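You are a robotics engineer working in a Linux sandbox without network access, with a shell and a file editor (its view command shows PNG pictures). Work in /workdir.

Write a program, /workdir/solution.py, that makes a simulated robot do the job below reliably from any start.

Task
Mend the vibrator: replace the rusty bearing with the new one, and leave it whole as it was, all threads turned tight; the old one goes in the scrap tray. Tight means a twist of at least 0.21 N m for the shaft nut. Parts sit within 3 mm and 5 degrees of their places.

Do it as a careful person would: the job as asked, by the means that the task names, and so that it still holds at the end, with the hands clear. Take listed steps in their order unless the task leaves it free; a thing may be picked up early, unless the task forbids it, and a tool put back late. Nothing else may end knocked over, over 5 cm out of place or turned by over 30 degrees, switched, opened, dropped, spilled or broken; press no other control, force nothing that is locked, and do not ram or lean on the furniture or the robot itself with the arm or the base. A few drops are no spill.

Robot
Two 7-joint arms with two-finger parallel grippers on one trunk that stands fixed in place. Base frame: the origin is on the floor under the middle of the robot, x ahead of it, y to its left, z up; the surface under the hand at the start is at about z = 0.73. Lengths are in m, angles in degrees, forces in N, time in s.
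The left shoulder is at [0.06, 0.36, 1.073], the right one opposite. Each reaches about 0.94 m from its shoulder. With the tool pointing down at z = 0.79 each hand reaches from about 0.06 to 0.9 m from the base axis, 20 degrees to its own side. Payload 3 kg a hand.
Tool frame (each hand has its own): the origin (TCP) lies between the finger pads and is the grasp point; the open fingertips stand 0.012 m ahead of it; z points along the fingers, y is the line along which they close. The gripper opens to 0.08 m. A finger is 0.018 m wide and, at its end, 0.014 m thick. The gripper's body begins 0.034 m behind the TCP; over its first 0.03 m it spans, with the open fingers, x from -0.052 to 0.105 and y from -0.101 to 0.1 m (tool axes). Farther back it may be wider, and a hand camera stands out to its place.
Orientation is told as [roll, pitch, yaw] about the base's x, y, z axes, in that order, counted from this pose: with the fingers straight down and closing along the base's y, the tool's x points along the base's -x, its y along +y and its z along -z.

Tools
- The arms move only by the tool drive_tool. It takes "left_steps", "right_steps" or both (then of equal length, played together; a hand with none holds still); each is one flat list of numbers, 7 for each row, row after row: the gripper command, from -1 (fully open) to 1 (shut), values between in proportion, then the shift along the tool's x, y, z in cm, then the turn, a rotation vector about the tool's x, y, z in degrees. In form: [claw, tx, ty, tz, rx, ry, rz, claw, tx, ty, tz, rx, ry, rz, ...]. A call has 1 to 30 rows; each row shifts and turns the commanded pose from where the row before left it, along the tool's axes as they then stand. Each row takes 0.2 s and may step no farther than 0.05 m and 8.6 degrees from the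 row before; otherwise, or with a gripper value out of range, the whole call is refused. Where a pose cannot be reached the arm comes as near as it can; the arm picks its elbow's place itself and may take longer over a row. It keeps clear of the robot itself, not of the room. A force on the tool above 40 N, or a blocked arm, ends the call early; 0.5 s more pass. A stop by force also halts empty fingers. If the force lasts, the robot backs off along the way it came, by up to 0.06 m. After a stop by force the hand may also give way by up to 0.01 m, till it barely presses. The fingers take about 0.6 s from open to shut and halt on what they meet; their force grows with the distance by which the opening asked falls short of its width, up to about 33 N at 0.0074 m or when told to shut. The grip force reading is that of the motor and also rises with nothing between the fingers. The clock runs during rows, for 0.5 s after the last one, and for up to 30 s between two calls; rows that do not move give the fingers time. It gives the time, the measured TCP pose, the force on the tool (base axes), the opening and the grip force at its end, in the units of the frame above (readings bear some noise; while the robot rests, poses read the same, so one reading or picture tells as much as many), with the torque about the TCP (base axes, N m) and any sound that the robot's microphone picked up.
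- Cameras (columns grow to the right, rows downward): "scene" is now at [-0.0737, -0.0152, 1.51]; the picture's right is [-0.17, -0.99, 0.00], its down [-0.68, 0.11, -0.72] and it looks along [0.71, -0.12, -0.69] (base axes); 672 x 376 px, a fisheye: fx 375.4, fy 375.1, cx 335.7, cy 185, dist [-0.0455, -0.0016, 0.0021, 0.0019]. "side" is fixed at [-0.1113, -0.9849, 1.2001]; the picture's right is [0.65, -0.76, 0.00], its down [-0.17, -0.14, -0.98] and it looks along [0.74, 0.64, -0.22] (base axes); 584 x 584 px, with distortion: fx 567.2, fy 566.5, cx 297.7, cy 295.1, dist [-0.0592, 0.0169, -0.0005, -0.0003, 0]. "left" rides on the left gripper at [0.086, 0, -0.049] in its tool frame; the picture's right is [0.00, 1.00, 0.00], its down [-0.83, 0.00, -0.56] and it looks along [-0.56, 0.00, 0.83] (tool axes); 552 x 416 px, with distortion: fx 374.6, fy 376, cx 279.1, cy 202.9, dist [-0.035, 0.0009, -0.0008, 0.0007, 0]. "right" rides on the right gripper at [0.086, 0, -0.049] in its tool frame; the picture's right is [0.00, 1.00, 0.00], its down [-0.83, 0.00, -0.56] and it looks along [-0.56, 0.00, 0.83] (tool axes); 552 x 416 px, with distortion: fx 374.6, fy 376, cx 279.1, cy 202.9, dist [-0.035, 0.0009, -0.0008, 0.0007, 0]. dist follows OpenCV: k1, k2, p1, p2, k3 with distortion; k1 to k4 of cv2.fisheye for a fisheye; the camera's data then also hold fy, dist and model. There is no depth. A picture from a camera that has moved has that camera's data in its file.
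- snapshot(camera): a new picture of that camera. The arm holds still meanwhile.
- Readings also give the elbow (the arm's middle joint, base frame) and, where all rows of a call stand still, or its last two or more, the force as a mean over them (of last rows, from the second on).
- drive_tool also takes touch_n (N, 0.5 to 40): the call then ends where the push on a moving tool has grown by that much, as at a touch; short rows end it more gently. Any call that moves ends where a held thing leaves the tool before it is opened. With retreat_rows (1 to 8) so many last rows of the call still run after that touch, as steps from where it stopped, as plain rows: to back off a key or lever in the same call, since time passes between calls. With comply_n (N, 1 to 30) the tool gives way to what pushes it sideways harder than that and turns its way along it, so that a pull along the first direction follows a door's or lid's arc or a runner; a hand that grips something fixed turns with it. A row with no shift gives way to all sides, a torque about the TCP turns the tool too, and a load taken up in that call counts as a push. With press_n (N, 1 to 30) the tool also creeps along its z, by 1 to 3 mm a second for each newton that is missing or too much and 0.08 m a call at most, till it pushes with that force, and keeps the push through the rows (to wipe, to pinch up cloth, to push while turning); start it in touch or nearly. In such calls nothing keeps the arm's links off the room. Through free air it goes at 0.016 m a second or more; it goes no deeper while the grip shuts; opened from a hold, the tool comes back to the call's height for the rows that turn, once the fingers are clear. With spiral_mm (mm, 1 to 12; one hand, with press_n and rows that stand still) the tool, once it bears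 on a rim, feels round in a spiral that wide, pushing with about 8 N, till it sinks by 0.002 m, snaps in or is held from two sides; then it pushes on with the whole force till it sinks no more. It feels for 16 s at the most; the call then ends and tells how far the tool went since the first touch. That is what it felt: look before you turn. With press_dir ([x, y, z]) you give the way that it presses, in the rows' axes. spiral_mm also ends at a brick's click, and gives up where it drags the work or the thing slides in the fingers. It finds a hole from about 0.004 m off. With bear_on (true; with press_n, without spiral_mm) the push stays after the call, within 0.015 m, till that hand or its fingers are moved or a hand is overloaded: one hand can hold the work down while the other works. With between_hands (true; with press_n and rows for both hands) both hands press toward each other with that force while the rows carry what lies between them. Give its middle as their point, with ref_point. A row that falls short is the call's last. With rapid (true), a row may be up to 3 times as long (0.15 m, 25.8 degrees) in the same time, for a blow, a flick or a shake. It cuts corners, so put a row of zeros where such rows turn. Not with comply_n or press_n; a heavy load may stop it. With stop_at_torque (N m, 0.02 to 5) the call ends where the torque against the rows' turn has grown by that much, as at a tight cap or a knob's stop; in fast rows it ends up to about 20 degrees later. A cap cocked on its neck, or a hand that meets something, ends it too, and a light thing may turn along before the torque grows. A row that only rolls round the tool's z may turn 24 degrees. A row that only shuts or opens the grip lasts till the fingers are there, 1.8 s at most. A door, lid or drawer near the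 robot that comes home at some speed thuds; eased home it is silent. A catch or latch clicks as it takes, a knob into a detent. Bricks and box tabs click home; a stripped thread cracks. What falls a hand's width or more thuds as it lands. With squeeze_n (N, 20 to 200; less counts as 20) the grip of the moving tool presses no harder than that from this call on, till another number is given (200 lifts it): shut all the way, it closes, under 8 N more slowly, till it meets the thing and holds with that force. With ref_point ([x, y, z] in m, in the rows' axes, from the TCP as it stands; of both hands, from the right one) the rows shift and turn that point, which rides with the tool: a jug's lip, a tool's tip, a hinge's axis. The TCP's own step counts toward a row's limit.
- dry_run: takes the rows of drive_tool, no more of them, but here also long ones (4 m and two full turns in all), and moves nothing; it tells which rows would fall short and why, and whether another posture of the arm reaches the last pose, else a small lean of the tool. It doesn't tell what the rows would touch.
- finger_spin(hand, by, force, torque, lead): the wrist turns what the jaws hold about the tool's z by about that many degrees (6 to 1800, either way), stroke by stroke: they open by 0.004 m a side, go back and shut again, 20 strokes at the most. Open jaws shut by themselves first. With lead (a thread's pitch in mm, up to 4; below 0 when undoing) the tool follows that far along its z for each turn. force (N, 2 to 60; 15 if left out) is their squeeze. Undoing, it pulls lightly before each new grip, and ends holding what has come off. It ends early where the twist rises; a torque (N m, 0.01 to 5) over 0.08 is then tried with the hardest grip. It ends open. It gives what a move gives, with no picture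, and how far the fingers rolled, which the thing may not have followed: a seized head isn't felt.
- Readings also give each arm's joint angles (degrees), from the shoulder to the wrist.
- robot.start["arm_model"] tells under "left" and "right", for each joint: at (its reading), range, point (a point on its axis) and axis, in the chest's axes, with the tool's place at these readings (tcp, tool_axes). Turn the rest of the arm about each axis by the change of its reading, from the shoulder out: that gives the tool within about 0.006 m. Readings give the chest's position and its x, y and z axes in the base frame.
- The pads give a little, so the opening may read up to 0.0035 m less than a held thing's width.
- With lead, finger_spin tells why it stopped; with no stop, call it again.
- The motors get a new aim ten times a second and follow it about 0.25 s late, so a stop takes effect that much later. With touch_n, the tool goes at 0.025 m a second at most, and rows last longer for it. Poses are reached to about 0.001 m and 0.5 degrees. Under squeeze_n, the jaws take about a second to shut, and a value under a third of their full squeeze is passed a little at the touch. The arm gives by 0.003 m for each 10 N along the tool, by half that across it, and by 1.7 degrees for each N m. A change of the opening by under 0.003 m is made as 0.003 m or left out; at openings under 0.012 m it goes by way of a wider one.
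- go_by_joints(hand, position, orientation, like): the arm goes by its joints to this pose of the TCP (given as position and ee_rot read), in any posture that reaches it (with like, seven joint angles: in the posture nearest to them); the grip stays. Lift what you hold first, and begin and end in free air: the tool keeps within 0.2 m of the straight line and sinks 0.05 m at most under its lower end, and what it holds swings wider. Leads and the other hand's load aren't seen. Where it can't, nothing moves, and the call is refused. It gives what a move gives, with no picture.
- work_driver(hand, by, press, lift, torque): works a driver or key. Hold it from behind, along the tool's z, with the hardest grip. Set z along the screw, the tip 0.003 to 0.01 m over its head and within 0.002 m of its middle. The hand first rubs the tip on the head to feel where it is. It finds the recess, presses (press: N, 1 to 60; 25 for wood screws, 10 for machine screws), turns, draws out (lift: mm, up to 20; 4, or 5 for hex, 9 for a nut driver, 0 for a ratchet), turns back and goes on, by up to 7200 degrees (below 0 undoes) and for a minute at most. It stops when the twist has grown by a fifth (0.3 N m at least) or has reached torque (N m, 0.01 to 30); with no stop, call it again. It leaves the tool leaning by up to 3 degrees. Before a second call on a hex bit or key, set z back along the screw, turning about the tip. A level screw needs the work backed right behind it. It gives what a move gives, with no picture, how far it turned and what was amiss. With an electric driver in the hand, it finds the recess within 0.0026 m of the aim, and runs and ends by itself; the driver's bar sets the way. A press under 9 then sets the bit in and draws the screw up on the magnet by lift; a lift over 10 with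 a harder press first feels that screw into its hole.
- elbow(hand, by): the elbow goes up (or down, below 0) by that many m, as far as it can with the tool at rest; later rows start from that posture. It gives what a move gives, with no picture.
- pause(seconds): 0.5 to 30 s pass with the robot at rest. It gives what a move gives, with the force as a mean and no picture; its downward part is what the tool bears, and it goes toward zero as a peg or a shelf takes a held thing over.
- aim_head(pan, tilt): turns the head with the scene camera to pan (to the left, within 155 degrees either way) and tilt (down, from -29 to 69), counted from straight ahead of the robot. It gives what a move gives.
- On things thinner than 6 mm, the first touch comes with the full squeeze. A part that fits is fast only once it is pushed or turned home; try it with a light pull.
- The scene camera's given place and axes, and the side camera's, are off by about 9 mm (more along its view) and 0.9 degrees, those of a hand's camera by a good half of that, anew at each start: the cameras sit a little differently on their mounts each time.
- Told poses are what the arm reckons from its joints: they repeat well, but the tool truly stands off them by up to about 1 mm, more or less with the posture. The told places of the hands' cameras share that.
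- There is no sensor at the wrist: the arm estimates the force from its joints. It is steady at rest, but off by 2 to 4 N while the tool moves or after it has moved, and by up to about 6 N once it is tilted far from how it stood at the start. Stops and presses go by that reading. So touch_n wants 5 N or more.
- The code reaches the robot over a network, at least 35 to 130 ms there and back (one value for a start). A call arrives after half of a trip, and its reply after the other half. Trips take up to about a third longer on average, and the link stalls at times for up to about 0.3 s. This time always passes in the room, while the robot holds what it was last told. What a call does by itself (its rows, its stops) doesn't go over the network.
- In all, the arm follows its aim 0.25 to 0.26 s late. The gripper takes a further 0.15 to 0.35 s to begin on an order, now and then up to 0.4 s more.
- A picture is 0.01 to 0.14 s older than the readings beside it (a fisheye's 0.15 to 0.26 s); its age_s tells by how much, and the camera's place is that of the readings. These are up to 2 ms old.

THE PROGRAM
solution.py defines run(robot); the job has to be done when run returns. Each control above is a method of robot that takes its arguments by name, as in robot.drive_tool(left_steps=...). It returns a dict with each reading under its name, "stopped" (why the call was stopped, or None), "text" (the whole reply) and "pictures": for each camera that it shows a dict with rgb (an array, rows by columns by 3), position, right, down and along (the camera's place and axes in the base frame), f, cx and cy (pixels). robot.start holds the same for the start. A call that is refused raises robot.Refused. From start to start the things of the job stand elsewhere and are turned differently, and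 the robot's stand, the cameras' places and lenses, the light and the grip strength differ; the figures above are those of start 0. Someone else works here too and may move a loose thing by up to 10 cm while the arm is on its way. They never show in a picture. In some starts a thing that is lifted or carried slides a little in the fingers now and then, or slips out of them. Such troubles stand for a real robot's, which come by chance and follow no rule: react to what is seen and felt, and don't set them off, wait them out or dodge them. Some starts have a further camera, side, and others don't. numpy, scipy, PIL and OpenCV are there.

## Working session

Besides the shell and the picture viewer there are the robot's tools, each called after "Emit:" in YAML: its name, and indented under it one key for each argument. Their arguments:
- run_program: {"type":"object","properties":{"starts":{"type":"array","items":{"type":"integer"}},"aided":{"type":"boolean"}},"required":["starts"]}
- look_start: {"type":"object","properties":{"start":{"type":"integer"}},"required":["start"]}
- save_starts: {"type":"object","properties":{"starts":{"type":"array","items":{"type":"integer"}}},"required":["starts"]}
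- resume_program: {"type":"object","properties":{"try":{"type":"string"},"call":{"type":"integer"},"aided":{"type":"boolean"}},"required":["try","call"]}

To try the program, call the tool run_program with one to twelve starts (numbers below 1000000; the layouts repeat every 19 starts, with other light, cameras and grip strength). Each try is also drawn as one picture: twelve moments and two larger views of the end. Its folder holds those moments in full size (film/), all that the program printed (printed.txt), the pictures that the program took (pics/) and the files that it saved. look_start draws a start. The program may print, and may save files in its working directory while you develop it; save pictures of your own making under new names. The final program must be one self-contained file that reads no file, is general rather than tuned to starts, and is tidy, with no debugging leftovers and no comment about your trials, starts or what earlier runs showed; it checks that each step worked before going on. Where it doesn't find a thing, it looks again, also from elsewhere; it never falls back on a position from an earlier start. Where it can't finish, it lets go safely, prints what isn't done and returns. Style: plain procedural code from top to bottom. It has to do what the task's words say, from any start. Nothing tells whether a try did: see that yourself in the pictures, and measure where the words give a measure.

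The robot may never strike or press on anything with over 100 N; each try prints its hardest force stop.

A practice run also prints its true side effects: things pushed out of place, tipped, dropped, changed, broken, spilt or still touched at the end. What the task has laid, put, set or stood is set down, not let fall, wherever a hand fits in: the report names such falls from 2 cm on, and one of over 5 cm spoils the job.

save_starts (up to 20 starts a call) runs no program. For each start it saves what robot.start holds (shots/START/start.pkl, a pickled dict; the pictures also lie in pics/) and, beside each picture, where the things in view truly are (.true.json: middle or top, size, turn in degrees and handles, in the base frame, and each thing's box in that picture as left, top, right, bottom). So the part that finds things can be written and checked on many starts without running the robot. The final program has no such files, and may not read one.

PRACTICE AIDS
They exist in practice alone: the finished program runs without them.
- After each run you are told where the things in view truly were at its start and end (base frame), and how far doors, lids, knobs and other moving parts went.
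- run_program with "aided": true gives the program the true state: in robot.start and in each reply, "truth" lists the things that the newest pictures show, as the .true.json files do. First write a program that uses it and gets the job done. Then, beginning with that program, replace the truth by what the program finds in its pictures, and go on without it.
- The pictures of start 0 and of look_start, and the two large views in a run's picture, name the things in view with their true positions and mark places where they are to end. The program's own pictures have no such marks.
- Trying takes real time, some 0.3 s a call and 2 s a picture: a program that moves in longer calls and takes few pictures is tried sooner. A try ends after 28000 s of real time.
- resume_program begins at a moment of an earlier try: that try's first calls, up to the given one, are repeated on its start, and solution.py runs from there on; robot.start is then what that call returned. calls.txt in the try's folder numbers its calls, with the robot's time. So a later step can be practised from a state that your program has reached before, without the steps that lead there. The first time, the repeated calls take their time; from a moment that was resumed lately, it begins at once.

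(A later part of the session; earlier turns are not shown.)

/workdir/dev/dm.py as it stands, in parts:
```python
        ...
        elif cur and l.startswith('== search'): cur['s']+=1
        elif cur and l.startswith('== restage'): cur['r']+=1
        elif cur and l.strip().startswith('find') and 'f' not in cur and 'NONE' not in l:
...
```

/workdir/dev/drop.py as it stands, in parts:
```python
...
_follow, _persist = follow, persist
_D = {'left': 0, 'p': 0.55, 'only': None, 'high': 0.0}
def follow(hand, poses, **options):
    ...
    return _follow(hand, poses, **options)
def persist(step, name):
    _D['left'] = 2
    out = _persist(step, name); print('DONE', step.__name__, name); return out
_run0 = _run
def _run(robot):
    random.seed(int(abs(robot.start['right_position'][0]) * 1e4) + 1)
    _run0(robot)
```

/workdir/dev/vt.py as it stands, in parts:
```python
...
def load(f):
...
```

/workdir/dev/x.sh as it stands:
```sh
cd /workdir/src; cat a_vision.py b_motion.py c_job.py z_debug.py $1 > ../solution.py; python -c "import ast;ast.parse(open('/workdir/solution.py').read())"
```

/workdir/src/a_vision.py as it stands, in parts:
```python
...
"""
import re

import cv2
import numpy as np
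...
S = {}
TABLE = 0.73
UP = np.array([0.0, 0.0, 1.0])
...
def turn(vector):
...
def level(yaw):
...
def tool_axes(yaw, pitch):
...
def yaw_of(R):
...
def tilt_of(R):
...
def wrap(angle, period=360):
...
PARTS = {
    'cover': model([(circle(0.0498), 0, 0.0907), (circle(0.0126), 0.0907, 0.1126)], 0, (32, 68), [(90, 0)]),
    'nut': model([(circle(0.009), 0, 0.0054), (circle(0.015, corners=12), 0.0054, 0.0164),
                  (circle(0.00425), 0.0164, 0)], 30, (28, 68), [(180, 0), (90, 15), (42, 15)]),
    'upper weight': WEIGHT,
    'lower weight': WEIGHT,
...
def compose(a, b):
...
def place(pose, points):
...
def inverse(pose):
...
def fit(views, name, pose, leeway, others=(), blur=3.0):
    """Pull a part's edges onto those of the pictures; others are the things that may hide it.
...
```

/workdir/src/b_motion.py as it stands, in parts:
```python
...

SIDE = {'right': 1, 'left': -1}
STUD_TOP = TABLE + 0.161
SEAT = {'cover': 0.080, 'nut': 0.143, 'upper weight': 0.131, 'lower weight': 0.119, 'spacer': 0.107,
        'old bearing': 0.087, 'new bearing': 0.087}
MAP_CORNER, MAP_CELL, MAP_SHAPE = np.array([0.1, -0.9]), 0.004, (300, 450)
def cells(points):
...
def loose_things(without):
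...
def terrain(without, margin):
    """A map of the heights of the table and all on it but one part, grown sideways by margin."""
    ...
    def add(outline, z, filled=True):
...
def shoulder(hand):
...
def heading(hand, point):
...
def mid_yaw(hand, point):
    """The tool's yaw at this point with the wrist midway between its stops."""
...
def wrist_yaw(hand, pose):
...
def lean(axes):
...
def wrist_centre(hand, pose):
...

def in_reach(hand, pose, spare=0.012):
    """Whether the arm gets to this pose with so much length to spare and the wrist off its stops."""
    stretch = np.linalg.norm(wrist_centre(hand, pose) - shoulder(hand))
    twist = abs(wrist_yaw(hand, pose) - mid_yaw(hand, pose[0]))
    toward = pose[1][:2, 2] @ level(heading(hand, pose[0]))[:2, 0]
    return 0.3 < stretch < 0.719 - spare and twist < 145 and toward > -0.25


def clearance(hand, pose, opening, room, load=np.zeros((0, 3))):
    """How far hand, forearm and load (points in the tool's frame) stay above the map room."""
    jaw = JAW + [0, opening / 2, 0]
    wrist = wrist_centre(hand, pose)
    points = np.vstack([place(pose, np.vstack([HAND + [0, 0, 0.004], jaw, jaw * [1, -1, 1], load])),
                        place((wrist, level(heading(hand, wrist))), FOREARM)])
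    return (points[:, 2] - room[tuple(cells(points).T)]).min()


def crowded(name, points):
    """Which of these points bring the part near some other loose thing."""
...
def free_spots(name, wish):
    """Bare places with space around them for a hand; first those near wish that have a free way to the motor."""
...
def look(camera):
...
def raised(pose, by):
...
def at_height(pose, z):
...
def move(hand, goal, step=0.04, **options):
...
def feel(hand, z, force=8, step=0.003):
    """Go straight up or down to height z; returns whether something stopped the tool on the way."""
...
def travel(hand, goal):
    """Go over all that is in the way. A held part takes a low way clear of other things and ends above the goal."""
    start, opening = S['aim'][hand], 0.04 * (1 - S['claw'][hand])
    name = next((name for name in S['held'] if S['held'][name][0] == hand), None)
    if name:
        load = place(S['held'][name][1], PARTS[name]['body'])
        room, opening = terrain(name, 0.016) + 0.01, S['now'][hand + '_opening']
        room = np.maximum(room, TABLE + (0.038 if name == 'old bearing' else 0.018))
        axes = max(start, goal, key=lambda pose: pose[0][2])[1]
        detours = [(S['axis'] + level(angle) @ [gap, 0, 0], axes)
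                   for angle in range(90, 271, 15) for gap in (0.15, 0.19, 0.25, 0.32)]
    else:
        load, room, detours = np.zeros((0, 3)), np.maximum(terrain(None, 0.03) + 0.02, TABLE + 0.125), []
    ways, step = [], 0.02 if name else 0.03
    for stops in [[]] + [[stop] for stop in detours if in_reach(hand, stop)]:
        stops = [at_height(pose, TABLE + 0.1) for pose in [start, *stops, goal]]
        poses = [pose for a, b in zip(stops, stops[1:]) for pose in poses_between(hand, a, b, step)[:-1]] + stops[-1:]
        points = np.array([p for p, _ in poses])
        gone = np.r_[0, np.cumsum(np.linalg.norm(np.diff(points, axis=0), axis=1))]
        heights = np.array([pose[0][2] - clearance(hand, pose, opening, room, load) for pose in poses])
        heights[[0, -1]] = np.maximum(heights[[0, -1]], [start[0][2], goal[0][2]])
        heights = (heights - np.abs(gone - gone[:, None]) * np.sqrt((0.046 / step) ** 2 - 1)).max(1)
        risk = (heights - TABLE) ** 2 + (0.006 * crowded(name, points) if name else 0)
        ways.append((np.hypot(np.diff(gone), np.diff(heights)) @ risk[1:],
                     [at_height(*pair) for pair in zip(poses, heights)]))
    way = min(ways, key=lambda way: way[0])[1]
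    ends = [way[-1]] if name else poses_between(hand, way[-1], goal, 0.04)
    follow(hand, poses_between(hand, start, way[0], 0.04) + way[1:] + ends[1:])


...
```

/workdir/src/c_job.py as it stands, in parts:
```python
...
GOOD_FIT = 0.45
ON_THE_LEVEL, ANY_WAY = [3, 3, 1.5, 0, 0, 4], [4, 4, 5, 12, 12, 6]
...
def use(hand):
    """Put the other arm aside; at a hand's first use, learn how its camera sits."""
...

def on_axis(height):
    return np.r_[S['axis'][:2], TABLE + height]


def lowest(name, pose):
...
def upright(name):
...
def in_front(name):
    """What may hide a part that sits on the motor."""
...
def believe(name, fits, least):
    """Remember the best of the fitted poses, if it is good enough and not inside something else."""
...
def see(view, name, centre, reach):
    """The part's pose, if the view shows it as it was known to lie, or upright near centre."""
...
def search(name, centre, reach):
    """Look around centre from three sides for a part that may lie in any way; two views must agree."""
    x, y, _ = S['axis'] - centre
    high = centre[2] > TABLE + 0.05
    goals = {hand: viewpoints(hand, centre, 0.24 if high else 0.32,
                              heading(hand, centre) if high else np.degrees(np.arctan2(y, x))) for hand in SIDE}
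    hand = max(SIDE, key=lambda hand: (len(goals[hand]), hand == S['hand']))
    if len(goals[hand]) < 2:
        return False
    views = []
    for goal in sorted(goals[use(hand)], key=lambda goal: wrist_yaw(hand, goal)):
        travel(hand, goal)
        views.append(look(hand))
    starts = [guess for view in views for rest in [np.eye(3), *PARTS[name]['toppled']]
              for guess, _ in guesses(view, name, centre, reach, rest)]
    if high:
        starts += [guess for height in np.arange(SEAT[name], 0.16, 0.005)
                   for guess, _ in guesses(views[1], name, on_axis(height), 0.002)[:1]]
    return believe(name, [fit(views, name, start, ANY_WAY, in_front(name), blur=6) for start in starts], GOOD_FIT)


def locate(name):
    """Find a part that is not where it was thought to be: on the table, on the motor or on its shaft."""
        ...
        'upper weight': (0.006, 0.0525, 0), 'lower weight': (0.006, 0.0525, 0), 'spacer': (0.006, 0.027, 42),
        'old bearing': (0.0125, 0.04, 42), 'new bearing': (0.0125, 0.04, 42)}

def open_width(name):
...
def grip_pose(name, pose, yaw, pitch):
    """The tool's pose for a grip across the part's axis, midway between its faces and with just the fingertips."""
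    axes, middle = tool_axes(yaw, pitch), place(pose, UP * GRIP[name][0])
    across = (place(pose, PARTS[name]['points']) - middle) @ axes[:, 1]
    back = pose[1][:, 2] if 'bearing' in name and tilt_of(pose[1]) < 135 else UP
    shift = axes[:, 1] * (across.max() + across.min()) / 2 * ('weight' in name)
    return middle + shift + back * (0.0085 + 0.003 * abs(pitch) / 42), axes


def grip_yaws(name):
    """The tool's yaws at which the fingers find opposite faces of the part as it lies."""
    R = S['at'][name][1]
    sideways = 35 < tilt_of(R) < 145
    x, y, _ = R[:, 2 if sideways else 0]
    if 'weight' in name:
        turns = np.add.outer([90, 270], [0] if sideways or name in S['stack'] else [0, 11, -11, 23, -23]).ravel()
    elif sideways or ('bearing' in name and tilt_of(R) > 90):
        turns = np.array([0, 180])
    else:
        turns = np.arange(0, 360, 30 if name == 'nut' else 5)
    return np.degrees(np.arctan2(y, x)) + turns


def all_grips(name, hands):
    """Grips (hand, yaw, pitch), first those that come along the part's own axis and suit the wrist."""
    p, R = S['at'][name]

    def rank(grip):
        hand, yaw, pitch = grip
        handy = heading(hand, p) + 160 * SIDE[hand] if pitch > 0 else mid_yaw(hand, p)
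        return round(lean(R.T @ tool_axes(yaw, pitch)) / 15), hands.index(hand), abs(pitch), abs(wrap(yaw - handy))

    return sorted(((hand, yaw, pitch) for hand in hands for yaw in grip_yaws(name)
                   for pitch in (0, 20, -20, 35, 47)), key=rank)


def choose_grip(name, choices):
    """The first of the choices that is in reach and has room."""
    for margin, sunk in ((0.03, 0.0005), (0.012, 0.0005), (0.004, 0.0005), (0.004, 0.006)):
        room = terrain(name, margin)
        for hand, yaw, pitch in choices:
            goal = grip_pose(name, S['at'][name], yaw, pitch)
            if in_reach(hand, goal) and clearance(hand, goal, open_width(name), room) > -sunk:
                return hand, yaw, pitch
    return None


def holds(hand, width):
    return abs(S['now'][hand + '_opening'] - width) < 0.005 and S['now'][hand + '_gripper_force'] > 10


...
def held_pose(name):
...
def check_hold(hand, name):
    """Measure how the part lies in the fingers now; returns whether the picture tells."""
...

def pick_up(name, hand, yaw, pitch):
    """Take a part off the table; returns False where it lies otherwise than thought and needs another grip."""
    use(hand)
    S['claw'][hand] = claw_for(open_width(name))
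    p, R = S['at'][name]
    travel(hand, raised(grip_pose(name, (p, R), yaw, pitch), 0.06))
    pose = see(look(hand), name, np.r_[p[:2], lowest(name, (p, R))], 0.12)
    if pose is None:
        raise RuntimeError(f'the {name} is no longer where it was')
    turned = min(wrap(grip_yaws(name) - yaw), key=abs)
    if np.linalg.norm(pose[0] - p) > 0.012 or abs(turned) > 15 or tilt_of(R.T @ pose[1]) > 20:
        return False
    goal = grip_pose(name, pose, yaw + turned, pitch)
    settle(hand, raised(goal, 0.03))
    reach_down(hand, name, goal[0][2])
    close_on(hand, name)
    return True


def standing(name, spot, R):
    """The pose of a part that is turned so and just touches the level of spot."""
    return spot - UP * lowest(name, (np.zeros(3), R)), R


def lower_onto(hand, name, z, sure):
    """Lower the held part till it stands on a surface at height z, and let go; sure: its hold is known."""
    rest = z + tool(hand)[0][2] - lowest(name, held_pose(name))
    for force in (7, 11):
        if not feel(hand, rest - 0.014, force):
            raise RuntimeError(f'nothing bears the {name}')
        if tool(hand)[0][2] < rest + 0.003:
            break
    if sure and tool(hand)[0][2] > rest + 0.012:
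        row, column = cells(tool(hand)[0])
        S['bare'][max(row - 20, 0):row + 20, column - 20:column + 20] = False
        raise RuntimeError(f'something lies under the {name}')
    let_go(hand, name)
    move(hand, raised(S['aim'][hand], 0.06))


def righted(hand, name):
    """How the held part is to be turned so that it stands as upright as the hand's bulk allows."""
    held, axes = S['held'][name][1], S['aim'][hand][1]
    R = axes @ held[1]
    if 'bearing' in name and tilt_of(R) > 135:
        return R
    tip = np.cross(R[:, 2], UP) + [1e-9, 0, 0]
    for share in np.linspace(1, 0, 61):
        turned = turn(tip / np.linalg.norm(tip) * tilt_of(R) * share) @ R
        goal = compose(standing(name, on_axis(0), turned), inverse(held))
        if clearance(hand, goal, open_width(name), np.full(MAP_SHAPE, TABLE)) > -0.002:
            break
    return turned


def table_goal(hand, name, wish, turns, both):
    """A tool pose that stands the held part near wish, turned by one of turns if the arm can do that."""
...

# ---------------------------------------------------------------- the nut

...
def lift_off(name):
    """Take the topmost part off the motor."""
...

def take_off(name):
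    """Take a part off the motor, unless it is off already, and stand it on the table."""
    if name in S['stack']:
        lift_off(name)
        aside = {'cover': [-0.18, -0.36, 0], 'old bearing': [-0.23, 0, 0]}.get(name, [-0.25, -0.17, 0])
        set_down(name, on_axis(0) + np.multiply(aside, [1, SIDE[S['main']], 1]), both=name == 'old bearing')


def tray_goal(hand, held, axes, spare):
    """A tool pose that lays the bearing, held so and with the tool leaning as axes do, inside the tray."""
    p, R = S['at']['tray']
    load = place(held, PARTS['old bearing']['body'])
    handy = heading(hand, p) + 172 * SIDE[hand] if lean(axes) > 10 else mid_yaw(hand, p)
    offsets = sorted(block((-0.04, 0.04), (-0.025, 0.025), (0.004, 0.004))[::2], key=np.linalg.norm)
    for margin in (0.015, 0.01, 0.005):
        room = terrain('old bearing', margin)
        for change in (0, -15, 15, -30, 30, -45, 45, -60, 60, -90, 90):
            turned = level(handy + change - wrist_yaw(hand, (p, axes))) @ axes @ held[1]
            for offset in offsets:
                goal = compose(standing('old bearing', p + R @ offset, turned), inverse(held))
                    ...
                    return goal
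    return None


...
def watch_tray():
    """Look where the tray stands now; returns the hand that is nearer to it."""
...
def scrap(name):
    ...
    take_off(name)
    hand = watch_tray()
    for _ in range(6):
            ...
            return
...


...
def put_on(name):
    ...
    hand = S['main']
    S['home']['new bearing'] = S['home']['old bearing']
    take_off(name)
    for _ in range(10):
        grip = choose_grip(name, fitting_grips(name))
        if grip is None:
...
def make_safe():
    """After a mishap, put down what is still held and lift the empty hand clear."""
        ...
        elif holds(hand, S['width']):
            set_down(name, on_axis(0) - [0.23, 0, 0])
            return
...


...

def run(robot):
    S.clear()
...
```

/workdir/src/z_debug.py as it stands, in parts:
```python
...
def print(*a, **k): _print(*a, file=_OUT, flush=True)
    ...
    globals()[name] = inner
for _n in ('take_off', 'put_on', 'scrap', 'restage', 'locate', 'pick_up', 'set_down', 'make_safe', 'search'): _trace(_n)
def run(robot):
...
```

```bash
cd /workdir; python dev/dm.py 022 | cut -c1-200
```

```text
## 022_start1
   #89 nut r=0.190 h=0.018  | T [0.62, -0.151, 0.738] 96.0 0 | F [619.9, -150.7, 728.8] yaw 6.6 tilt 0.6 q0.79/0.49 s1 r0
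   #109 upper weight r=0.244 h=0.018  | T [0.482, -0.062, 0.736] -85.0 0 | F [493.6, -60.9, 728.9] yaw -175.6 tilt 0.5 q0.84/0.43 s1 r0
   #127 lower weight r=0.205 h=0.025  | T [0.584, -0.145, 0.736] -93.0 0 | F [595.3, -145.8, 728.5] yaw 177.0 tilt 0.5 q0.83/0.79 s1 r0
   #188 old bearing r=0.189 h=0.038  | T [0.6, 0.111, 0.74] -52.0 0 | F [600.5, 112.4, 730.0] yaw 128.4 tilt 0.8 q0.74/0.60 s1 r0
   #206 old bearing r=0.195 h=0.038  | T [0.653, 0.183, 0.74] -121.0 0 | F [652.8, 183.8, 729.2] yaw 59.5 tilt 0.6 q0.76/0.62 s1 r0
     ! Trouble with the new bearing: the left arm fell short. @ #238
   #240 new bearing r=0.190 h=0.018  | T [0.592, 0.131, 0.74] 138.0 0 | F [592.2, 132.4, 729.6] yaw 138.0 tilt 0.6 q0.76/0.61 s1 r2
     ! Giving up: no hand can get at the lower weight. Not done: put on the lower weight, put on the upper weight, put on the nut, put on @ #305
   END 622.2 calls 307 pics 68 cpu 54
## 022_start8
   #79 nut r=0.171 h=0.018  | T None | F [527.8, -0.2, 744.8] yaw -94.9 tilt 179.0 q0.75/0.70 s1 r0
   #98 upper weight r=0.251 h=0.018  | T None | F [484.3, -247.0, 729.4] yaw 178.9 tilt 0.2 q0.89/0.47 s1 r0
   #135 lower weight r=0.138 h=0.072  | T None | F [535.2, -102.7, 727.9] yaw -179.8 tilt 0.5 q0.82/0.81 s1 r0
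   #153 spacer r=0.198 h=0.020  | T None | F [481.5, -106.4, 728.2] yaw -0.6 tilt 0.1 q0.80/0.73 s1 r0
   #171 old bearing r=0.283 h=0.038  | T None | F [395.2, -67.1, 728.3] yaw 85.7 tilt 0.4 q0.77/0.59 s1 r0
   #193 old bearing r=0.220 h=0.038  | T None | F [527.2, 65.6, 746.5] yaw 101.0 tilt 24.2 q0.73/0.57 s1 r0
     ! Trouble with the old bearing: nothing bears the old bearing. @ #211
   #214 old bearing r=0.280 h=0.043  | T None | F [409.7, -42.7, 729.6] yaw 126.9 tilt 0.3 q0.82/0.67 s1 r0
   #252 new bearing r=0.297 h=0.018  | T None | F [467.0, 104.9, 728.5] yaw 76.2 tilt 0.5 q0.77/0.60 s1 r1
   #279 new bearing r=0.219 h=0.018  | T None | F [568.6, 93.7, 728.3] yaw 94.8 tilt 0.2 q0.76/0.54 s1 r0
     ! Trouble with the new bearing: stopped in row 1 (right hand): the force on the tool passed its limit at 40 N (the readings are from @ #297
     ! Giving up: no hand can get at the lower weight. Not done: put on the lower weight, put on the upper weight, put on the nut, put on @ #342
   END 860.3 calls 346 pics 77 cpu 121
## 022_start12
   #32 cover r=0.077 h=0.169  | T [0.535, -0.167, 0.781] 132.0 90 | F [561.1, -144.7, 781.0] yaw -141.3 tilt 90.1 q0.72/0.26 s1 r0
   #82 SLIP nut: stopped  | T [0.591, -0.195, 0.738] -78.0 0 | F [591.2, -194.0, 729.2] yaw 13.8 tilt 2.6 q0.75/0.47 s5 r0
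   #125 upper weight r=0.139 h=0.097  | T [0.594, 0.039, 0.736] -88.0 0 | F [606.7, 39.7, 728.9] yaw -177.4 tilt 0.2 q0.80/0.44 s1 r0
   #170 SLIP old bearing:  | T [0.73, 0.001, 0.827] -90.0 0 | F [730.5, 0.9, 815.9] yaw 90.5 tilt 0.6 q0.67/0.35 s1 r0
   #217 old bearing r=0.257 h=0.038  | T [0.523, 0.15, 0.74] -91.0 0 | F [523.0, 149.7, 729.2] yaw 89.3 tilt 0.4 q0.84/0.70 s1 r0
   #233 SLIP old bearing:  | T [0.517, 0.171, 0.74] -96.0 0 | F [516.8, 170.6, 729.8] yaw 84.5 tilt 0.4 q0.83/0.69 s1 r0
   #265 new bearing r=0.245 h=0.018  | T [0.548, 0.171, 0.74] -91.0 0 | F [548.9, 170.3, 728.9] yaw 89.4 tilt 0.1 q0.85/0.71 s1 r0
   #298 spacer r=0.231 h=0.021  | T [0.512, -0.062, 0.736] -89.0 0 | F [513.0, -61.3, 728.8] yaw -169.0 tilt 0.3 q0.77/0.40 s1 r0
   #331 lower weight r=0.264 h=0.018  | T [0.728, -0.263, 0.736] -90.0 0 | F [740.1, -263.5, 729.4] yaw 179.8 tilt 0.6 q0.76/0.38 s1 r0
   #348 lower weight r=0.150 h=0.018  | T [0.73, -0.164, 0.736] -88.0 0 | F [742.5, -163.7, 729.6] yaw -177.5 tilt 0.4 q0.77/0.35 s1 r0
   #380 upper weight r=0.183 h=0.018  | T [0.551, 0.037, 0.736] -87.0 0 | F [563.4, 38.6, 729.2] yaw -176.8 tilt 0.3 q0.84/0.46 s1 r1
     ! Giving up: no hand can get at the nut. Not done: put on the nut, put on the cover @ #416
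   END 872.4 calls 418 pics 102 cpu 126
## 022_start13
   #30 cover r=0.271 h=0.018  | T [0.584, -0.347, 0.786] -92.0 0 | F [584.2, -347.1, 729.3] yaw -0.4 tilt 0.2 q0.76/0.22 s1 r0
   #107 lower weight r=0.195 h=0.021  | T [0.504, -0.001, 0.736] -85.0 0 | F [516.1, 0.5, 729.3] yaw -174.5 tilt 0.3 q0.87/0.85 s1 r0
   #181 new bearing r=0.246 h=0.018  | T [0.445, -0.115, 0.74] 138.0 0 | F [444.9, -114.8, 729.7] yaw 138.0 tilt 0.1 q0.78/0.64 s1 r1
   #210 new bearing r=0.270 h=0.021  | T [0.415, -0.068, 0.74] 91.0 0 | F [415.3, -67.7, 730.3] yaw 91.4 tilt 0.1 q0.80/0.68 s1 r0
     ! Giving up: no hand can get at the lower weight. Not done: put on the lower weight, put on the upper weight, put on the nut, put on @ #249
   END 511.9 calls 251 pics 57 cpu 35
## 022_start14
   #84 nut r=0.192 h=0.018  | T [0.543, -0.101, 0.738] -172.0 0 | F [542.6, -100.4, 729.7] yaw 10.3 tilt 0.4 q0.84/0.53 s1 r0
   #102 upper weight r=0.017 h=0.171  | T [0.719, -0.149, 0.855] -91.0 1 | F  [732.6, -147.9, 862.4] yaw 178.8 tilt 26.6 TAKEN q0.83/0.47 s1 r0
   #176 old bearing r=0.256 h=0.038  | T [0.528, 0.009, 0.74] -43.0 0 | F [527.2, 8.3, 729.4] yaw 137.5 tilt 0.6 q0.81/0.66 s1 r0
   #211 new bearing r=0.257 h=0.018  | T [0.511, 0.001, 0.74] -55.0 0 | F [510.9, 1.4, 730.1] yaw 125.1 tilt 0.5 q0.81/0.66 s1 r1
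   #228 new bearing r=0.269 h=0.018  | T [0.494, -0.017, 0.74] -72.0 0 | F [494.2, -16.9, 729.6] yaw 107.6 tilt 0.3 q0.84/0.60 s1 r0
   #260 spacer r=0.168 h=0.018  | T [0.561, -0.159, 0.736] -87.0 0 | F [561.3, -158.7, 729.6] yaw 43.8 tilt 0.4 q0.78/0.52 s1 r0
     ! Trouble with the upper weight: the upper weight is no longer where it was. @ #301
   #344 upper weight r=0.071 h=0.141  | T [0.556, -0.199, 0.736] 23.0 180 | F [560.6, -210.3, 729.8] yaw 112.5 tilt 0.7 q0.86/0.39 s3 r0
   #463 cover r=0.246 h=0.018  | T [0.618, -0.346, 0.786] -90.0 0 | F [617.5, -346.2, 729.4] yaw -1.2 tilt 0.1 q0.77/0.23 s1 r0
   The vibrator is mended.
   END 1015.9 calls 488 pics 108 cpu 148
## 022_start17
   #30 cover r=0.298 h=0.018  | T [0.583, 0.384, 0.786] -90.0 0 | F [583.3, 383.3, 729.3] yaw 0.0 tilt 0.1 q0.78/0.25 s1 r0
   #80 SLIP nut: stopped  | T [0.168, -0.484, 0.008] -125.0 0 | F None s15 r0
     ! Giving up: the nut is not to be found. Not done: take off the nut, take off the upper weight, take off the lower weight, take off  @ #186
   END 426.6 calls 189 pics 60 cpu 49
```

```bash
cd /workdir; f() { sed -n "/^#$2 /,/^#$3 /p" runs/022_start$1/trace.txt | cut -c1-215; echo ------; }; f 1 235 239; f 8 205 212;  f 8 292 298; f 17 77 84 | grep -v "find\|T "; f 12 80 106 | grep -v "follow<travel<search"
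```

```text
#235 [482] follow<follow<move<feel l n=9 {'touch_n': 8} p [0.7808, 0.1214, 0.7527] e [-0.3, 35.2, 77.4] F [-0.8, 0.0, 4.3] Mz 0.3 o 0.0639 g 0.1 
#236 [484] jaws<close_on<pick_up<restage l n=2  p [0.7804, 0.1214, 0.7526] e [-0.2, 35.0, 77.5] F [-0.8, 2.7, 3.2] Mz 0.31 o 0.0394 g 42.0 
== set_down ['new bearing']
#237 [485] follow<follow<travel<set_down l n=30  p [0.7748, 0.1287, 0.7718] e [-0.6, 35.2, 53.4] F [-1.0, 0.0, -2.6] Mz 0.1 o 0.0394 g 42.3  left hand out of reach, approached as far as the arm can: row 5 (row 5: th
#238 [486] follow<follow<travel<set_down l n=18  p [0.7738, 0.1279, 0.7721] e [-0.3, 34.8, 53.2] F [-0.1, 0.6, -1.3] Mz 0.19 o 0.0394 g 42.0  left hand out of reach, approached as far as the arm can: row 1 (row 1: t
Trouble with the new bearing: the left arm fell short.
== make_safe []
== set_down ['new bearing']
#239 [490] follow<travel<set_down<make_safe l n=12  p [0.5692, 0.1141, 0.7731] e [-0.7, 34.9, 53.1] F [0.6, 1.5, -0.8] Mz 0.1 o 0.0645 g 0.0 
------
#205 [501] look<pick_up<scrap<persist PIC left
      find old bearing [526.8, 65.8, 746.1] yaw 100.8 tilt 24.2 q 0.68 [0.52, 0.28, 0.22, 0.18] 
#206 [502] follow<follow<move<settle l n=2  p [0.5261, 0.0746, 0.7957] e [0.2, 19.8, 156.2] F [-1.0, -0.4, 2.5] Mz 0.0 o 0.0637 g 0.1 
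#207 [505] follow<follow<move<feel l n=9 {'touch_n': 8} p [0.525, 0.0741, 0.7669] e [0.4, 19.9, 156.3] F [-1.1, -2.2, 5.4] Mz 0.08 o 0.0637 g 0.1 
#208 [507] jaws<close_on<pick_up<scrap l n=2  p [0.5253, 0.0741, 0.7681] e [0.8, 19.8, 156.4] F [-2.8, -1.7, 6.0] Mz -0.08 o 0.0413 g 37.6 
#209 [511] follow<follow<travel<scrap l n=19  p [0.8369, 0.034, 0.804] e [0.1, 19.9, 165.5] F [-2.0, -1.5, -0.9] Mz -0.09 o 0.0413 g 37.7 
#210 [511] look<check_hold<check_hold<scrap PIC left
      held old bearing [839.8, 26.3, 782.0] yaw 110.0 tilt 23.7 UNCLEAR change [0.0, 0.0, 0.0] yaw 0.0 tilt 0.0
#211 [517] follow<follow<move<feel l n=17 {'touch_n': 7} p [0.8368, 0.0333, 0.7568] e [0.1, 19.9, 165.5] F [-1.8, -1.1, -1.3] Mz 0.28 o 0.0413 g 38.1 
Trouble with the old bearing: nothing bears the old bearing.
== make_safe []
== set_down ['old bearing']
#212 [524] follow<travel<set_down<make_safe l n=30  p [0.4041, -0.0526, 0.7962] e [-14.5, 10.4, 161.5] F [-1.6, 0.4, -0.7] Mz 0.04 o 0.0644 g 0.1 
------
#292 [727] look<pick_up<put_on<persist PIC right
      find new bearing [568.9, 92.8, 727.9] yaw 95.0 tilt 0.0 q 0.72 [0.21, 0.17, 0.17] 
#293 [729] follow<follow<move<settle r n=2  p [0.5682, 0.0932, 0.7818] e [-0.1, 42.1, 130.2] F [0.3, -1.9, 1.0] Mz 0.09 o 0.0644 g 0.1 
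#294 [730] follow<follow<move<settle r n=2  p [0.5683, 0.0932, 0.7821] e [-0.1, 42.0, 130.2] F [0.4, -1.6, 0.9] Mz 0.08 o 0.0644 g 0.0 
#295 [731] follow<follow<move<settle r n=2  p [0.5693, 0.0924, 0.7822] e [-0.1, 42.0, 130.2] F [-0.3, -1.0, 0.8] Mz -0.04 o 0.0644 g 0.1 
#296 [733] follow<follow<move<feel r n=9 {'touch_n': 8} p [0.569, 0.0921, 0.7517] e [-0.1, 42.0, 130.2] F [1.3, -0.9, 0.5] Mz 0.13 o 0.0644 g 0.0 
#297 [734] jaws<close_on<pick_up<put_on r n=2  p [0.5687, 0.0926, 0.7525] e [0.2, 42.0, 130.3] F [1.0, 0.0, 1.4] Mz -0.05 o 0.0396 g 37.5 stopped in row 1 (right hand): the force on the tool passed its limit at 40 N
Trouble with the new bearing: stopped in row 1 (right hand): the force on the tool passed its limit at 40 N (the readings are from after the stop).
== make_safe []
#298 [736] jaws<make_safe<persist<persist r n=2  p [0.5687, 0.0924, 0.7524] e [0.1, 42.0, 130.3] F [0.5, -1.2, 0.9] Mz 0.02 o 0.0597 g 0.2 
------
#77 [167] jaws<close_on<unscrew<lift_off l n=2  p [0.6799, 0.1011, 0.8954] e [0.0, 0.1, 59.7] F [-0.3, -2.2, 0.2] Mz 0.01 o 0.0273 g 34.1 
#78 [168] follow<follow<move<feel l n=5 {'touch_n': 7} p [0.6799, 0.1015, 0.9038] e [-0.1, 0.1, 59.7] F [-0.6, -0.7, -0.5] Mz -0.09 o 0.0273 g 34.0 
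#79 [170] follow<follow<move<feel l n=4 {'touch_n': 12} p [0.6798, 0.1005, 0.9143] e [-0.1, 0.1, 59.7] F [0.7, -1.9, -3.2] Mz -0.13 o 0.0273 g 34.1 
== set_down ['nut']
#80 [172] follow<follow<travel<set_down l n=26  p [0.6393, 0.0306, 0.8546] e [-0.1, 0.0, 59.7] F [2.5, -0.7, 0.1] Mz 0.14 o 0.0 g 23.4 stopped in row 6 (left hand): the held thing left the tool;  is now the measured
Trouble with the nut: stopped in row 6 (left hand): the held thing left the tool.
== make_safe []
#81 [173] jaws<let_go<make_safe<persist l n=2  p [0.6396, 0.0304, 0.8541] e [0.0, 0.0, 59.7] F [0.4, 0.9, 0.0] Mz 0.01 o 0.0525 g 0.1  heard: thud
#82 [176] follow<follow<move<feel l n=13 {'touch_n': 20} p [0.6394, 0.0303, 0.9145] e [0.0, 0.0, 59.7] F [-0.1, -0.2, -2.4] Mz -0.07 o 0.0525 g 0.0 
== locate ['nut']
== search ['nut', 0.17]
#83 [180] follow<follow<travel<search l n=16  p [0.5585, 0.0762, 0.9477] e [0.0, 0.2, -30.0] F [0.0, -1.1, -1.3] Mz 0.04 o 0.0525 g 0.1 
#84 [180] look<search<<genexpr><locate PIC left
------
#80 [156] follow<follow<move<feel r n=6 {'touch_n': 7} p [0.7301, -0.0, 0.9043] e [-0.1, -0.2, -150.0] F [-0.8, -0.1, -0.3] Mz -0.14 o 0.0274 g 43.2 
#81 [157] follow<follow<move<feel r n=4 {'touch_n': 12} p [0.7298, -0.0001, 0.9153] e [-0.1, -0.2, -150.0] F [-1.3, 0.3, -1.2] Mz -0.05 o 0.0274 g 43.3 
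== set_down ['nut']
#82 [159] follow<travel<set_down<take_off r n=12  p [0.6327, 0.0271, 0.8565] e [0.0, -0.1, -150.0] F [-1.0, -1.0, 1.0] Mz -0.08 o 0.0 g 31.2 stopped in row 7 (right hand): the held thing left the tool;  is now the m
Trouble with the nut: stopped in row 7 (right hand): the held thing left the tool.
== make_safe []
#83 [160] jaws<let_go<make_safe<persist r n=2  p [0.6325, 0.0272, 0.8566] e [-0.1, -0.2, -150.0] F [-0.5, -1.5, -1.5] Mz -0.06 o 0.0526 g 0.1 
#84 [164] follow<follow<move<feel r n=14 {'touch_n': 20} p [0.6328, 0.0268, 0.9164] e [-0.1, -0.2, -150.0] F [-0.2, -0.8, -0.2] Mz -0.11 o 0.0526 g 0.1 
== locate ['nut']
== search ['nut', 0.17]
#87 [171] look<search<<genexpr><locate PIC right
        T shaft nut [0.591, -0.195, 0.738] -78.0 0
        T weight cover [0.523, -0.158, 0.781] 125.0 90
#89 [174] look<search<<genexpr><locate PIC right
#91 [176] look<search<<genexpr><locate PIC right
      find nut [546.2, -116.4, 748.3] yaw -151.7 tilt 78.7 q 0.26 | [552.3, -123.6, 752.4] yaw -132.9 tilt 80.8 q 0.24 [0.24, 0.21, 0.18, 0.16] NONE
== search ['nut', 0.06]
#93 [184] look<search<<genexpr><locate PIC right
#95 [187] look<search<<genexpr><locate PIC right
#97 [189] look<search<<genexpr><locate PIC right
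      find nut  [] NONE
== search ['nut', 0.06]
#99 [193] look<search<<genexpr><locate PIC right
#101 [196] look<search<<genexpr><locate PIC right
#103 [198] look<search<<genexpr><locate PIC right
      find nut  [] NONE
== search ['nut', 0.17]
#105 [203] look<search<<genexpr><locate PIC right
------
```

```bash
cd /workdir; grep "^#23[78] " runs/022_start1/trace.txt | cut -c150-900; sed -n "/^#226 /,/^#235 /p" runs/022_start1/trace.txt | cut -c1-200; python - <<'E'
import pickle
L=pickle.load(open('/workdir/runs/022_start1/log.pkl','rb'))
for e in L:
    if 225<e['n']<243: print(e['n'],e['now']['left_joint angles'])
d=pickle.load(open('/workdir/shots/0/start.pkl','rb'))
print([j['range'] for j in (d['arm_model']['left']['joints'] if 'joints' in d['arm_model']['left'] else [])])
E
grep -c "out of reach" runs/02[12]_start*/trace.txt
```

```text
d out of reach, approached as far as the arm can: row 5 (row 5: the arm is stretched; short by 0.005 m and 8.0 degrees)
nd out of reach, approached as far as the arm can: row 1 (row 1: the arm is stretched; short by 0.006 m and 7.0 degrees)
#226 [467] jaws<let_go<lower_onto<scrap l n=2  p [0.7576, 0.2916, 0.753] e [-0.2, 0.1, 38.8] F [0.1, 0.0, 1.7] Mz 0.3 o 0.0639 g 0.0 
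#227 [468] follow<follow<move<lower_onto l n=3  p [0.7569, 0.2927, 0.8127] e [-0.2, 0.1, 38.9] F [0.9, -0.3, 0.9] Mz 0.12 o 0.0639 g 0.0 
#228 [468] look<scrap<persist<persist PIC left
        T rusty bearing [0.758, 0.291, 0.744] 48.0 0
      find old bearing [757.6, 292.5, 732.8] yaw -131.7 tilt 0.0 q 0.62 [0.17, 0.16, 0.15] 
#229 [471] follow<follow<travel<spot_part l n=10  p [0.6364, 0.2994, 1.006] e [-0.2, -0.3, -5.9] F [0.0, -0.5, 0.5] Mz 0.09 o 0.0639 g 0.0 
#230 [471] look<spot_part<watch_tray<scrap PIC left
      find tray [753.5, 286.0, 728.5] yaw 93.9 tilt 0.0 q 0.74 [0.39, 0.36, 0.28] 
DONE scrap old bearing
== put_on ['new bearing']
== take_off ['new bearing']
== restage ['new bearing']
== pick_up ['new bearing', 'left', np.float64(438.0), 35]
#231 [477] follow<follow<travel<pick_up l n=24  p [0.7856, 0.1198, 0.8141] e [-0.3, 35.2, 77.9] F [-1.3, 0.0, 0.8] Mz 0.09 o 0.0639 g 0.2 
#232 [477] look<pick_up<restage<put_on PIC left
      find new bearing [779.8, 121.3, 728.5] yaw 162.3 tilt 0.0 q 0.68 [0.17, 0.15] 
#233 [478] follow<follow<move<settle l n=2  p [0.7792, 0.1224, 0.7829] e [-0.4, 35.2, 77.3] F [0.3, 0.0, -0.5] Mz -0.02 o 0.0639 g 0.1 
#234 [479] follow<follow<move<settle l n=2  p [0.7801, 0.121, 0.7818] e [-0.4, 35.2, 77.3] F [-1.1, 2.6, 1.2] Mz 0.19 o 0.0639 g 0.1 
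#235 [482] follow<follow<move<feel l n=9 {'touch_n': 8} p [0.7808, 0.1214, 0.7527] e [-0.3, 35.2, 77.4] F [-0.8, 0.0, 4.3] Mz 0.3 o 0.0639 g 0.1 
228 [14.0, 46.2, -10.1, 89.6, 10.6, 45.0, 38.3]
230 [11.8, 9.2, -6.0, 116.9, 1.4, 53.7, -0.9]
232 [10.7, 60.7, 1.1, 64.4, 39.7, 61.8, 67.7]
[]
runs/021_start0/trace.txt:0
runs/021_start1/trace.txt:0
runs/021_start10/trace.txt:0
runs/021_start11/trace.txt:0
runs/021_start17/trace.txt:0
runs/021_start2/trace.txt:0
runs/021_start4/trace.txt:0
runs/021_start5/trace.txt:0
runs/021_start6/trace.txt:0
runs/021_start7/trace.txt:0
runs/021_start8/trace.txt:0
runs/021_start9/trace.txt:0
runs/022_start1/trace.txt:2
runs/022_start12/trace.txt:0
runs/022_start13/trace.txt:0
runs/022_start14/trace.txt:0
runs/022_start17/trace.txt:0
runs/022_start8/trace.txt:0
```

```bash
cd /workdir; cat > dev/ed.py <<'E'
def rd(f): return open('/workdir/src/'+f).read()
def wr(f,s): open('/workdir/src/'+f,'w').write(s)
def between(s,a_,b_,new):
    i=s.index(a_); j=s.index(b_,i); return s[:i]+new+s[j:]
def rep(s,a,b):
    assert s.count(a)==1,(s.count(a),a); return s.replace(a,b)
E
python - <<'E'
exec(open('/workdir/dev/ed.py').read())
b=rd('b_motion.py')
b=rep(b,"""        axes = max(start, goal, key=lambda pose: pose[0][2])[1]
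        detours = [(S['axis'] + level(angle) @ [gap, 0, 0], axes)
                   for angle in range(90, 271, 15) for gap in (0.15, 0.19, 0.25, 0.32)]
""","""        detours = [(S['axis'] + level(angle) @ [gap, 0, 0], axes) for axes in (start[1], goal[1])
                   for angle in range(90, 271, 18) for gap in (0.15, 0.19, 0.27)]
""")
b=rep(b,"""        risk = (heights - TABLE) ** 2 + (0.006 * crowded(name, points) if name else 0)
        ways.append((np.hypot(np.diff(gone), np.diff(heights)) @ risk[1:],
                     [at_height(*pair) for pair in zip(poses, heights)]))
""","""        way = [at_height(*pair) for pair in zip(poses, heights)]
        risk = (heights - TABLE) ** 2 + (0.006 * crowded(name, points) if name else 0)
        ways.append((np.hypot(np.diff(gone), np.diff(heights)) @ risk[1:]
                     + 0.002 * sum(stretch(hand, pose) > ARM - 0.004 for pose in way), way))
""")
b=between(b,'def in_reach','def clearance','''def stretch(hand, pose):
    return np.linalg.norm(wrist_centre(hand, pose) - shoulder(hand))


def in_reach(hand, pose, spare=0.012):
    """Whether the arm gets to this pose with so much length to spare and the wrist off its stops."""
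    twist = abs(wrist_yaw(hand, pose) - mid_yaw(hand, pose[0]))
    toward = pose[1][:2, 2] @ level(heading(hand, pose[0]))[:2, 0]
    return 0.3 < stretch(hand, pose) < ARM - spare and twist < 145 and toward > -0.25


''')
b=rep(b,"SIDE = {'right': 1, 'left': -1}\n","SIDE = {'right': 1, 'left': -1}\nARM = 0.719\n")
wr('b_motion.py',b)

c=rd('c_job.py')
c=rep(c,"'old bearing': (0.0125, 0.04, 42), 'new bearing': (0.0125, 0.04, 42)","'old bearing': (0.014, 0.04, 42), 'new bearing': (0.014, 0.04, 42)")
c=rep(c,"back = pose[1][:, 2] if 'bearing' in name and tilt_of(pose[1]) < 135 else UP","back = pose[1][:, 2] if ('bearing' in name or name == 'cover') and tilt_of(pose[1]) < 135 else UP")
c=rep(c,"""    return believe(name, [fit(views, name, start, ANY_WAY, in_front(name), blur=6) for start in starts], GOOD_FIT)
""","""    pose = believe(name, [fit(views, name, start, ANY_WAY, in_front(name), blur=6) for start in starts], GOOD_FIT)
    for other, p in loose_things(name).items():
        if pose and np.linalg.norm(p - pose[0]) < 0.12:
            any(see(view, other, np.r_[p[:2], TABLE], 0.06) for view in views)
    return pose is not None
""")
c=between(c,'def grip_yaws','def holds','''def grip_yaws(name):
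    """The tool's yaws at which the fingers find opposite faces of the part as it lies."""
    R = S['at'][name][1]
    sideways = 35 < tilt_of(R) < 145
    x, y, _ = R[:, 2 if sideways else 0]
    if 'weight' in name:
        turns = np.add.outer([90, 270], [0] if name in S['stack'] else [] if sideways else [0, 11, -11, 23, -23])
    elif 'bearing' in name and tilt_of(R) > 145:
        turns = np.add.outer([0, 180], [0, 20, -20])
    else:
        turns = np.arange(0, 360, 180 if sideways else 30 if name == 'nut' else 5)
    return np.degrees(np.arctan2(y, x)) + turns.ravel()


def standing(name, spot, R):
    """The pose of a part that is turned so and just touches the level of spot."""
    return spot - UP * lowest(name, (np.zeros(3), R)), R


def righted(hand, name, held, axes):
    """How a part, held so in a tool with these axes, is turned when it stands as upright as the hand's bulk allows."""
    flat = np.full(MAP_SHAPE, TABLE)
    for R in sorted(turn(np.outer(range(-120, 121), axes[:, 1])) @ axes @ held[1], key=tilt_of):
        goal = compose(standing(name, on_axis(0), R), inverse(held))
        if lean(goal[1]) < 72 and clearance(hand, goal, open_width(name), flat) > -0.002:
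            return R
    return axes @ held[1]


def all_grips(name, hands):
    """Grips (hand, yaw, pitch); first those that set the part upright, come along its axis and suit the wrist."""
    p, R = S['at'][name]

    def rank(grip):
        hand, yaw, pitch = grip
        pose = grip_pose(name, (p, R), yaw, pitch)
        left = tilt_of(righted(hand, name, compose(inverse(pose), (p, R)), pose[1])) if tilt_of(R) > 35 else 0
        handy = heading(hand, p) + 160 * SIDE[hand] if pitch > 0 else mid_yaw(hand, p)
        return left // 8, round(lean(R.T @ pose[1]) / 15), hands.index(hand), abs(pitch), abs(wrap(yaw - handy))

    return sorted(((hand, yaw, pitch) for hand in hands for yaw in grip_yaws(name) for pitch in PITCHES), key=rank)


def choose_grip(name, choices):
    """The first of the choices that is in reach and has room, also between the hand's body and the part."""
    body = place(S['at'][name], PARTS[name]['body'])
    for margin in (0.03, 0.012, 0.004):
        room = terrain(name, margin)
        for hand, yaw, pitch in choices:
            goal = grip_pose(name, S['at'][name], yaw, pitch)
            if (in_reach(hand, goal) and clearance(hand, goal, open_width(name), room) > -0.003
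                    and place(inverse(goal), body)[:, 2].min() > -0.032):
                return hand, yaw, pitch
    return None


''')
c=rep(c,"'new bearing': (0.014, 0.04, 42)}\n","'new bearing': (0.014, 0.04, 42)}\nPITCHES = (0, 20, -20, 35, 47)\n")
c=rep(c,"turned = min(wrap(grip_yaws(name) - yaw), key=abs)\n    if np","turned = min(wrap(grip_yaws(name) - yaw), key=abs, default=90)\n    if np")
i=c.index('def standing',c.index('def pick_up')); c=c[:i]+c[c.index('def lower_onto'):]
c=rep(c,"if not feel(hand, rest - 0.014, force):","if not feel(hand, rest - (0.014 if sure else 0.035), force):")
i=c.index('def righted',c.index('def lower_onto')); j=c.index('# ---------------------------------------------------------------- the nut')
c=c[:i]+'''def table_goal(hand, name):
    """A tool pose that stands the held part on a free place, upright and turned as on the motor if the arm can.

    The bearings, and whatever the other arm brings, go where both arms reach.
    """
    held, room = S['held'][name][1], terrain(name, 0.03)
    R, period = righted(hand, name, held, S['aim'][hand][1]), PARTS[name]['period']
    both = 'bearing' in name or hand != S['main']
    wish = [-0.23, 0, 0] if both else [-0.18, -0.36, 0] if name == 'cover' else [-0.25, -0.17, 0]
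    spots = [spot for spot in free_spots(name, on_axis(0) + np.multiply(wish, [1, SIDE[S['main']], 1]))
             if not both or all(np.linalg.norm((spot - shoulder(arm))[:2]) < 0.7 for arm in SIDE)]
    by = wrap(yaw_of(S['home'][name][1]) - yaw_of(R), period) if period > 90 and tilt_of(R) < 35 else 0
    for by in (by, by - np.sign(by) * period, by / 2, 0, 45, -45, 90, -90, 135, -135, 180):
        for spot in spots[:80]:
            goal = compose(standing(name, spot, level(by) @ R), inverse(held))
            if in_reach(hand, goal, 0.03) and clearance(hand, goal, open_width(name), room) > -0.0025:
                return goal
    raise RuntimeError(f'there is no place for the {name}')


def set_down(name):
    """Stand the held part on the table, and see how it lies then."""
    hand = S['held'][name][0]
    for _ in range(3):
        travel(hand, table_goal(hand, name))
        before = held_pose(name)
        sure = check_hold(hand, name)
        if tilt_of(before[1].T @ held_pose(name)[1]) < 4:
            break
    lower_onto(hand, name, TABLE, sure)
    p, R = S['at'][name]
    if tilt_of(R) > 20 or not see(look(hand), name, np.r_[p[:2], TABLE], 0.12) or not upright(name):
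        locate(name)


def drag_clear(name):
    """Press the shut fingertips on a part that no grip fits, and draw it to where there is more room."""
    core, body = (place(S['at'][name], PARTS[name][points]) for points in ('core', 'body'))
    top = core.mean(0)
    top[2] = body[np.linalg.norm((body - top)[:, :2], axis=1) < 0.018, 2].max()
    rooms = [terrain(name, margin) for margin in (0.004, 0.02, 0.045)]

    def hindrance(way):
        swept = tuple(cells(np.vstack([body + way * share for share in (0.3, 0.6, 1)])).T)
        return sum(np.mean(room[swept] > body[:, 2].min() + 0.004) for room in rooms) + 0.3 * way[0]

    for way in sorted((level(angle) @ [0.07, 0, 0] for angle in range(0, 360, 20)), key=hindrance)[:6]:
        for pitch, hand, change in product(PITCHES, main_first(), sorted(range(-135, 136, 15), key=abs)):
            goal = top + UP * 0.013, tool_axes(mid_yaw(hand, top) + change, pitch)
            if all(in_reach(hand, pose) and clearance(hand, pose, 0, rooms[0]) > -0.002
                   for pose in ((goal[0] + way * share, goal[1]) for share in (0, 0.5, 1))):
                S['claw'][use(hand)] = 0.95
                travel(hand, raised(goal, 0.02))
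                feel(hand, goal[0][2] - 0.015)
                pressed = raised(S['aim'][hand], -0.002)
                move(hand, pressed, touch_n=15)
                move(hand, (pressed[0] + way, pressed[1]), 0.005, touch_n=25)
                move(hand, raised(S['aim'][hand], 0.06))
                S['at'][name] = S['at'][name][0] + way, S['at'][name][1]
                return locate(name)
    raise LookupError(f'no hand can get at the {name}')


def restage(name):
    """Move a part that lies awkwardly to a free place, where it stands upright."""
    for _ in range(8):
        if name in S['stack']:
            raise RuntimeError(f'the {name} is back on the shaft')
        grip = choose_grip(name, all_grips(name, main_first()))
        if grip is None:
            drag_clear(name)
        elif pick_up(name, *grip):
            set_down(name)
            if upright(name):
                return
    raise LookupError(f'the {name} cannot be set upright')


'''+c[j:]
c=rep(c,"def on_axis(height):","def main_first():\n    return sorted(SIDE, key=lambda hand: hand != S['main'])\n\n\ndef on_axis(height):")
c=between(c,'def take_off','def tray_goal','''def take_off(name):
    """Take a part off the motor, or from where it has fallen, and stand it on the table."""
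    if name in S['stack']:
        lift_off(name)
        set_down(name)
        if upright(name):
            return
    restage(name)


''')
c=rep(c,"""    take_off(name)
    hand = watch_tray()""","""    hand = watch_tray()""")
c=rep(c,"""    S['home']['new bearing'] = S['home']['old bearing']
    take_off(name)
""","""    S['home']['new bearing'] = S['home']['old bearing']
    if name in S['stack']:
        take_off(name)
""")
c=rep(c,"set_down(name, on_axis(0) - [0.23, 0, 0])","set_down(name)")
c=between(c,'def persist','def run(','''def persist(step, name):
    """Do a step of the job; after a mishap, find the part anew and do the step again."""
    mishaps = []
    while len(mishaps) < 8:
        try:
            if mishaps:
                make_safe()
                locate(name)
                if mishaps[-2:-1] == mishaps[-1:] and 'fingers m' in mishaps[-1] and name not in S['stack']:
                    drag_clear(name)
            return step(name)
        except RuntimeError as mishap:
            print(f'Trouble with the {name}: {mishap}.')
            mishaps.append(str(mishap))
    raise LookupError(f'the {name} gives too much trouble')


''')
wr('c_job.py',c)
a=rd('a_vision.py'); a=rep(a,"import re\n","import re\nfrom itertools import product\n"); wr('a_vision.py',a)
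z=rd('z_debug.py'); z=z.replace("'make_safe', 'search')","'make_safe', 'search', 'drag_clear')"); wr('z_debug.py',z)
E
sed -i "s/elif cur and l.startswith('== restage'): cur\['r'\]+=1/elif cur and l.startswith('== pick_up'): cur['r']+=1\n        elif cur and l.startswith('== drag'): cur['d']+=' DRAG'/" dev/dm.py
sed -i "s/'high': 0.0/'high': 0.5/" dev/drop.py; sed -i "s/mishaps/mishaps/" dev/drop.py
sh dev/x.sh /workdir/dev/drop.py
```

```text
(no output)
```

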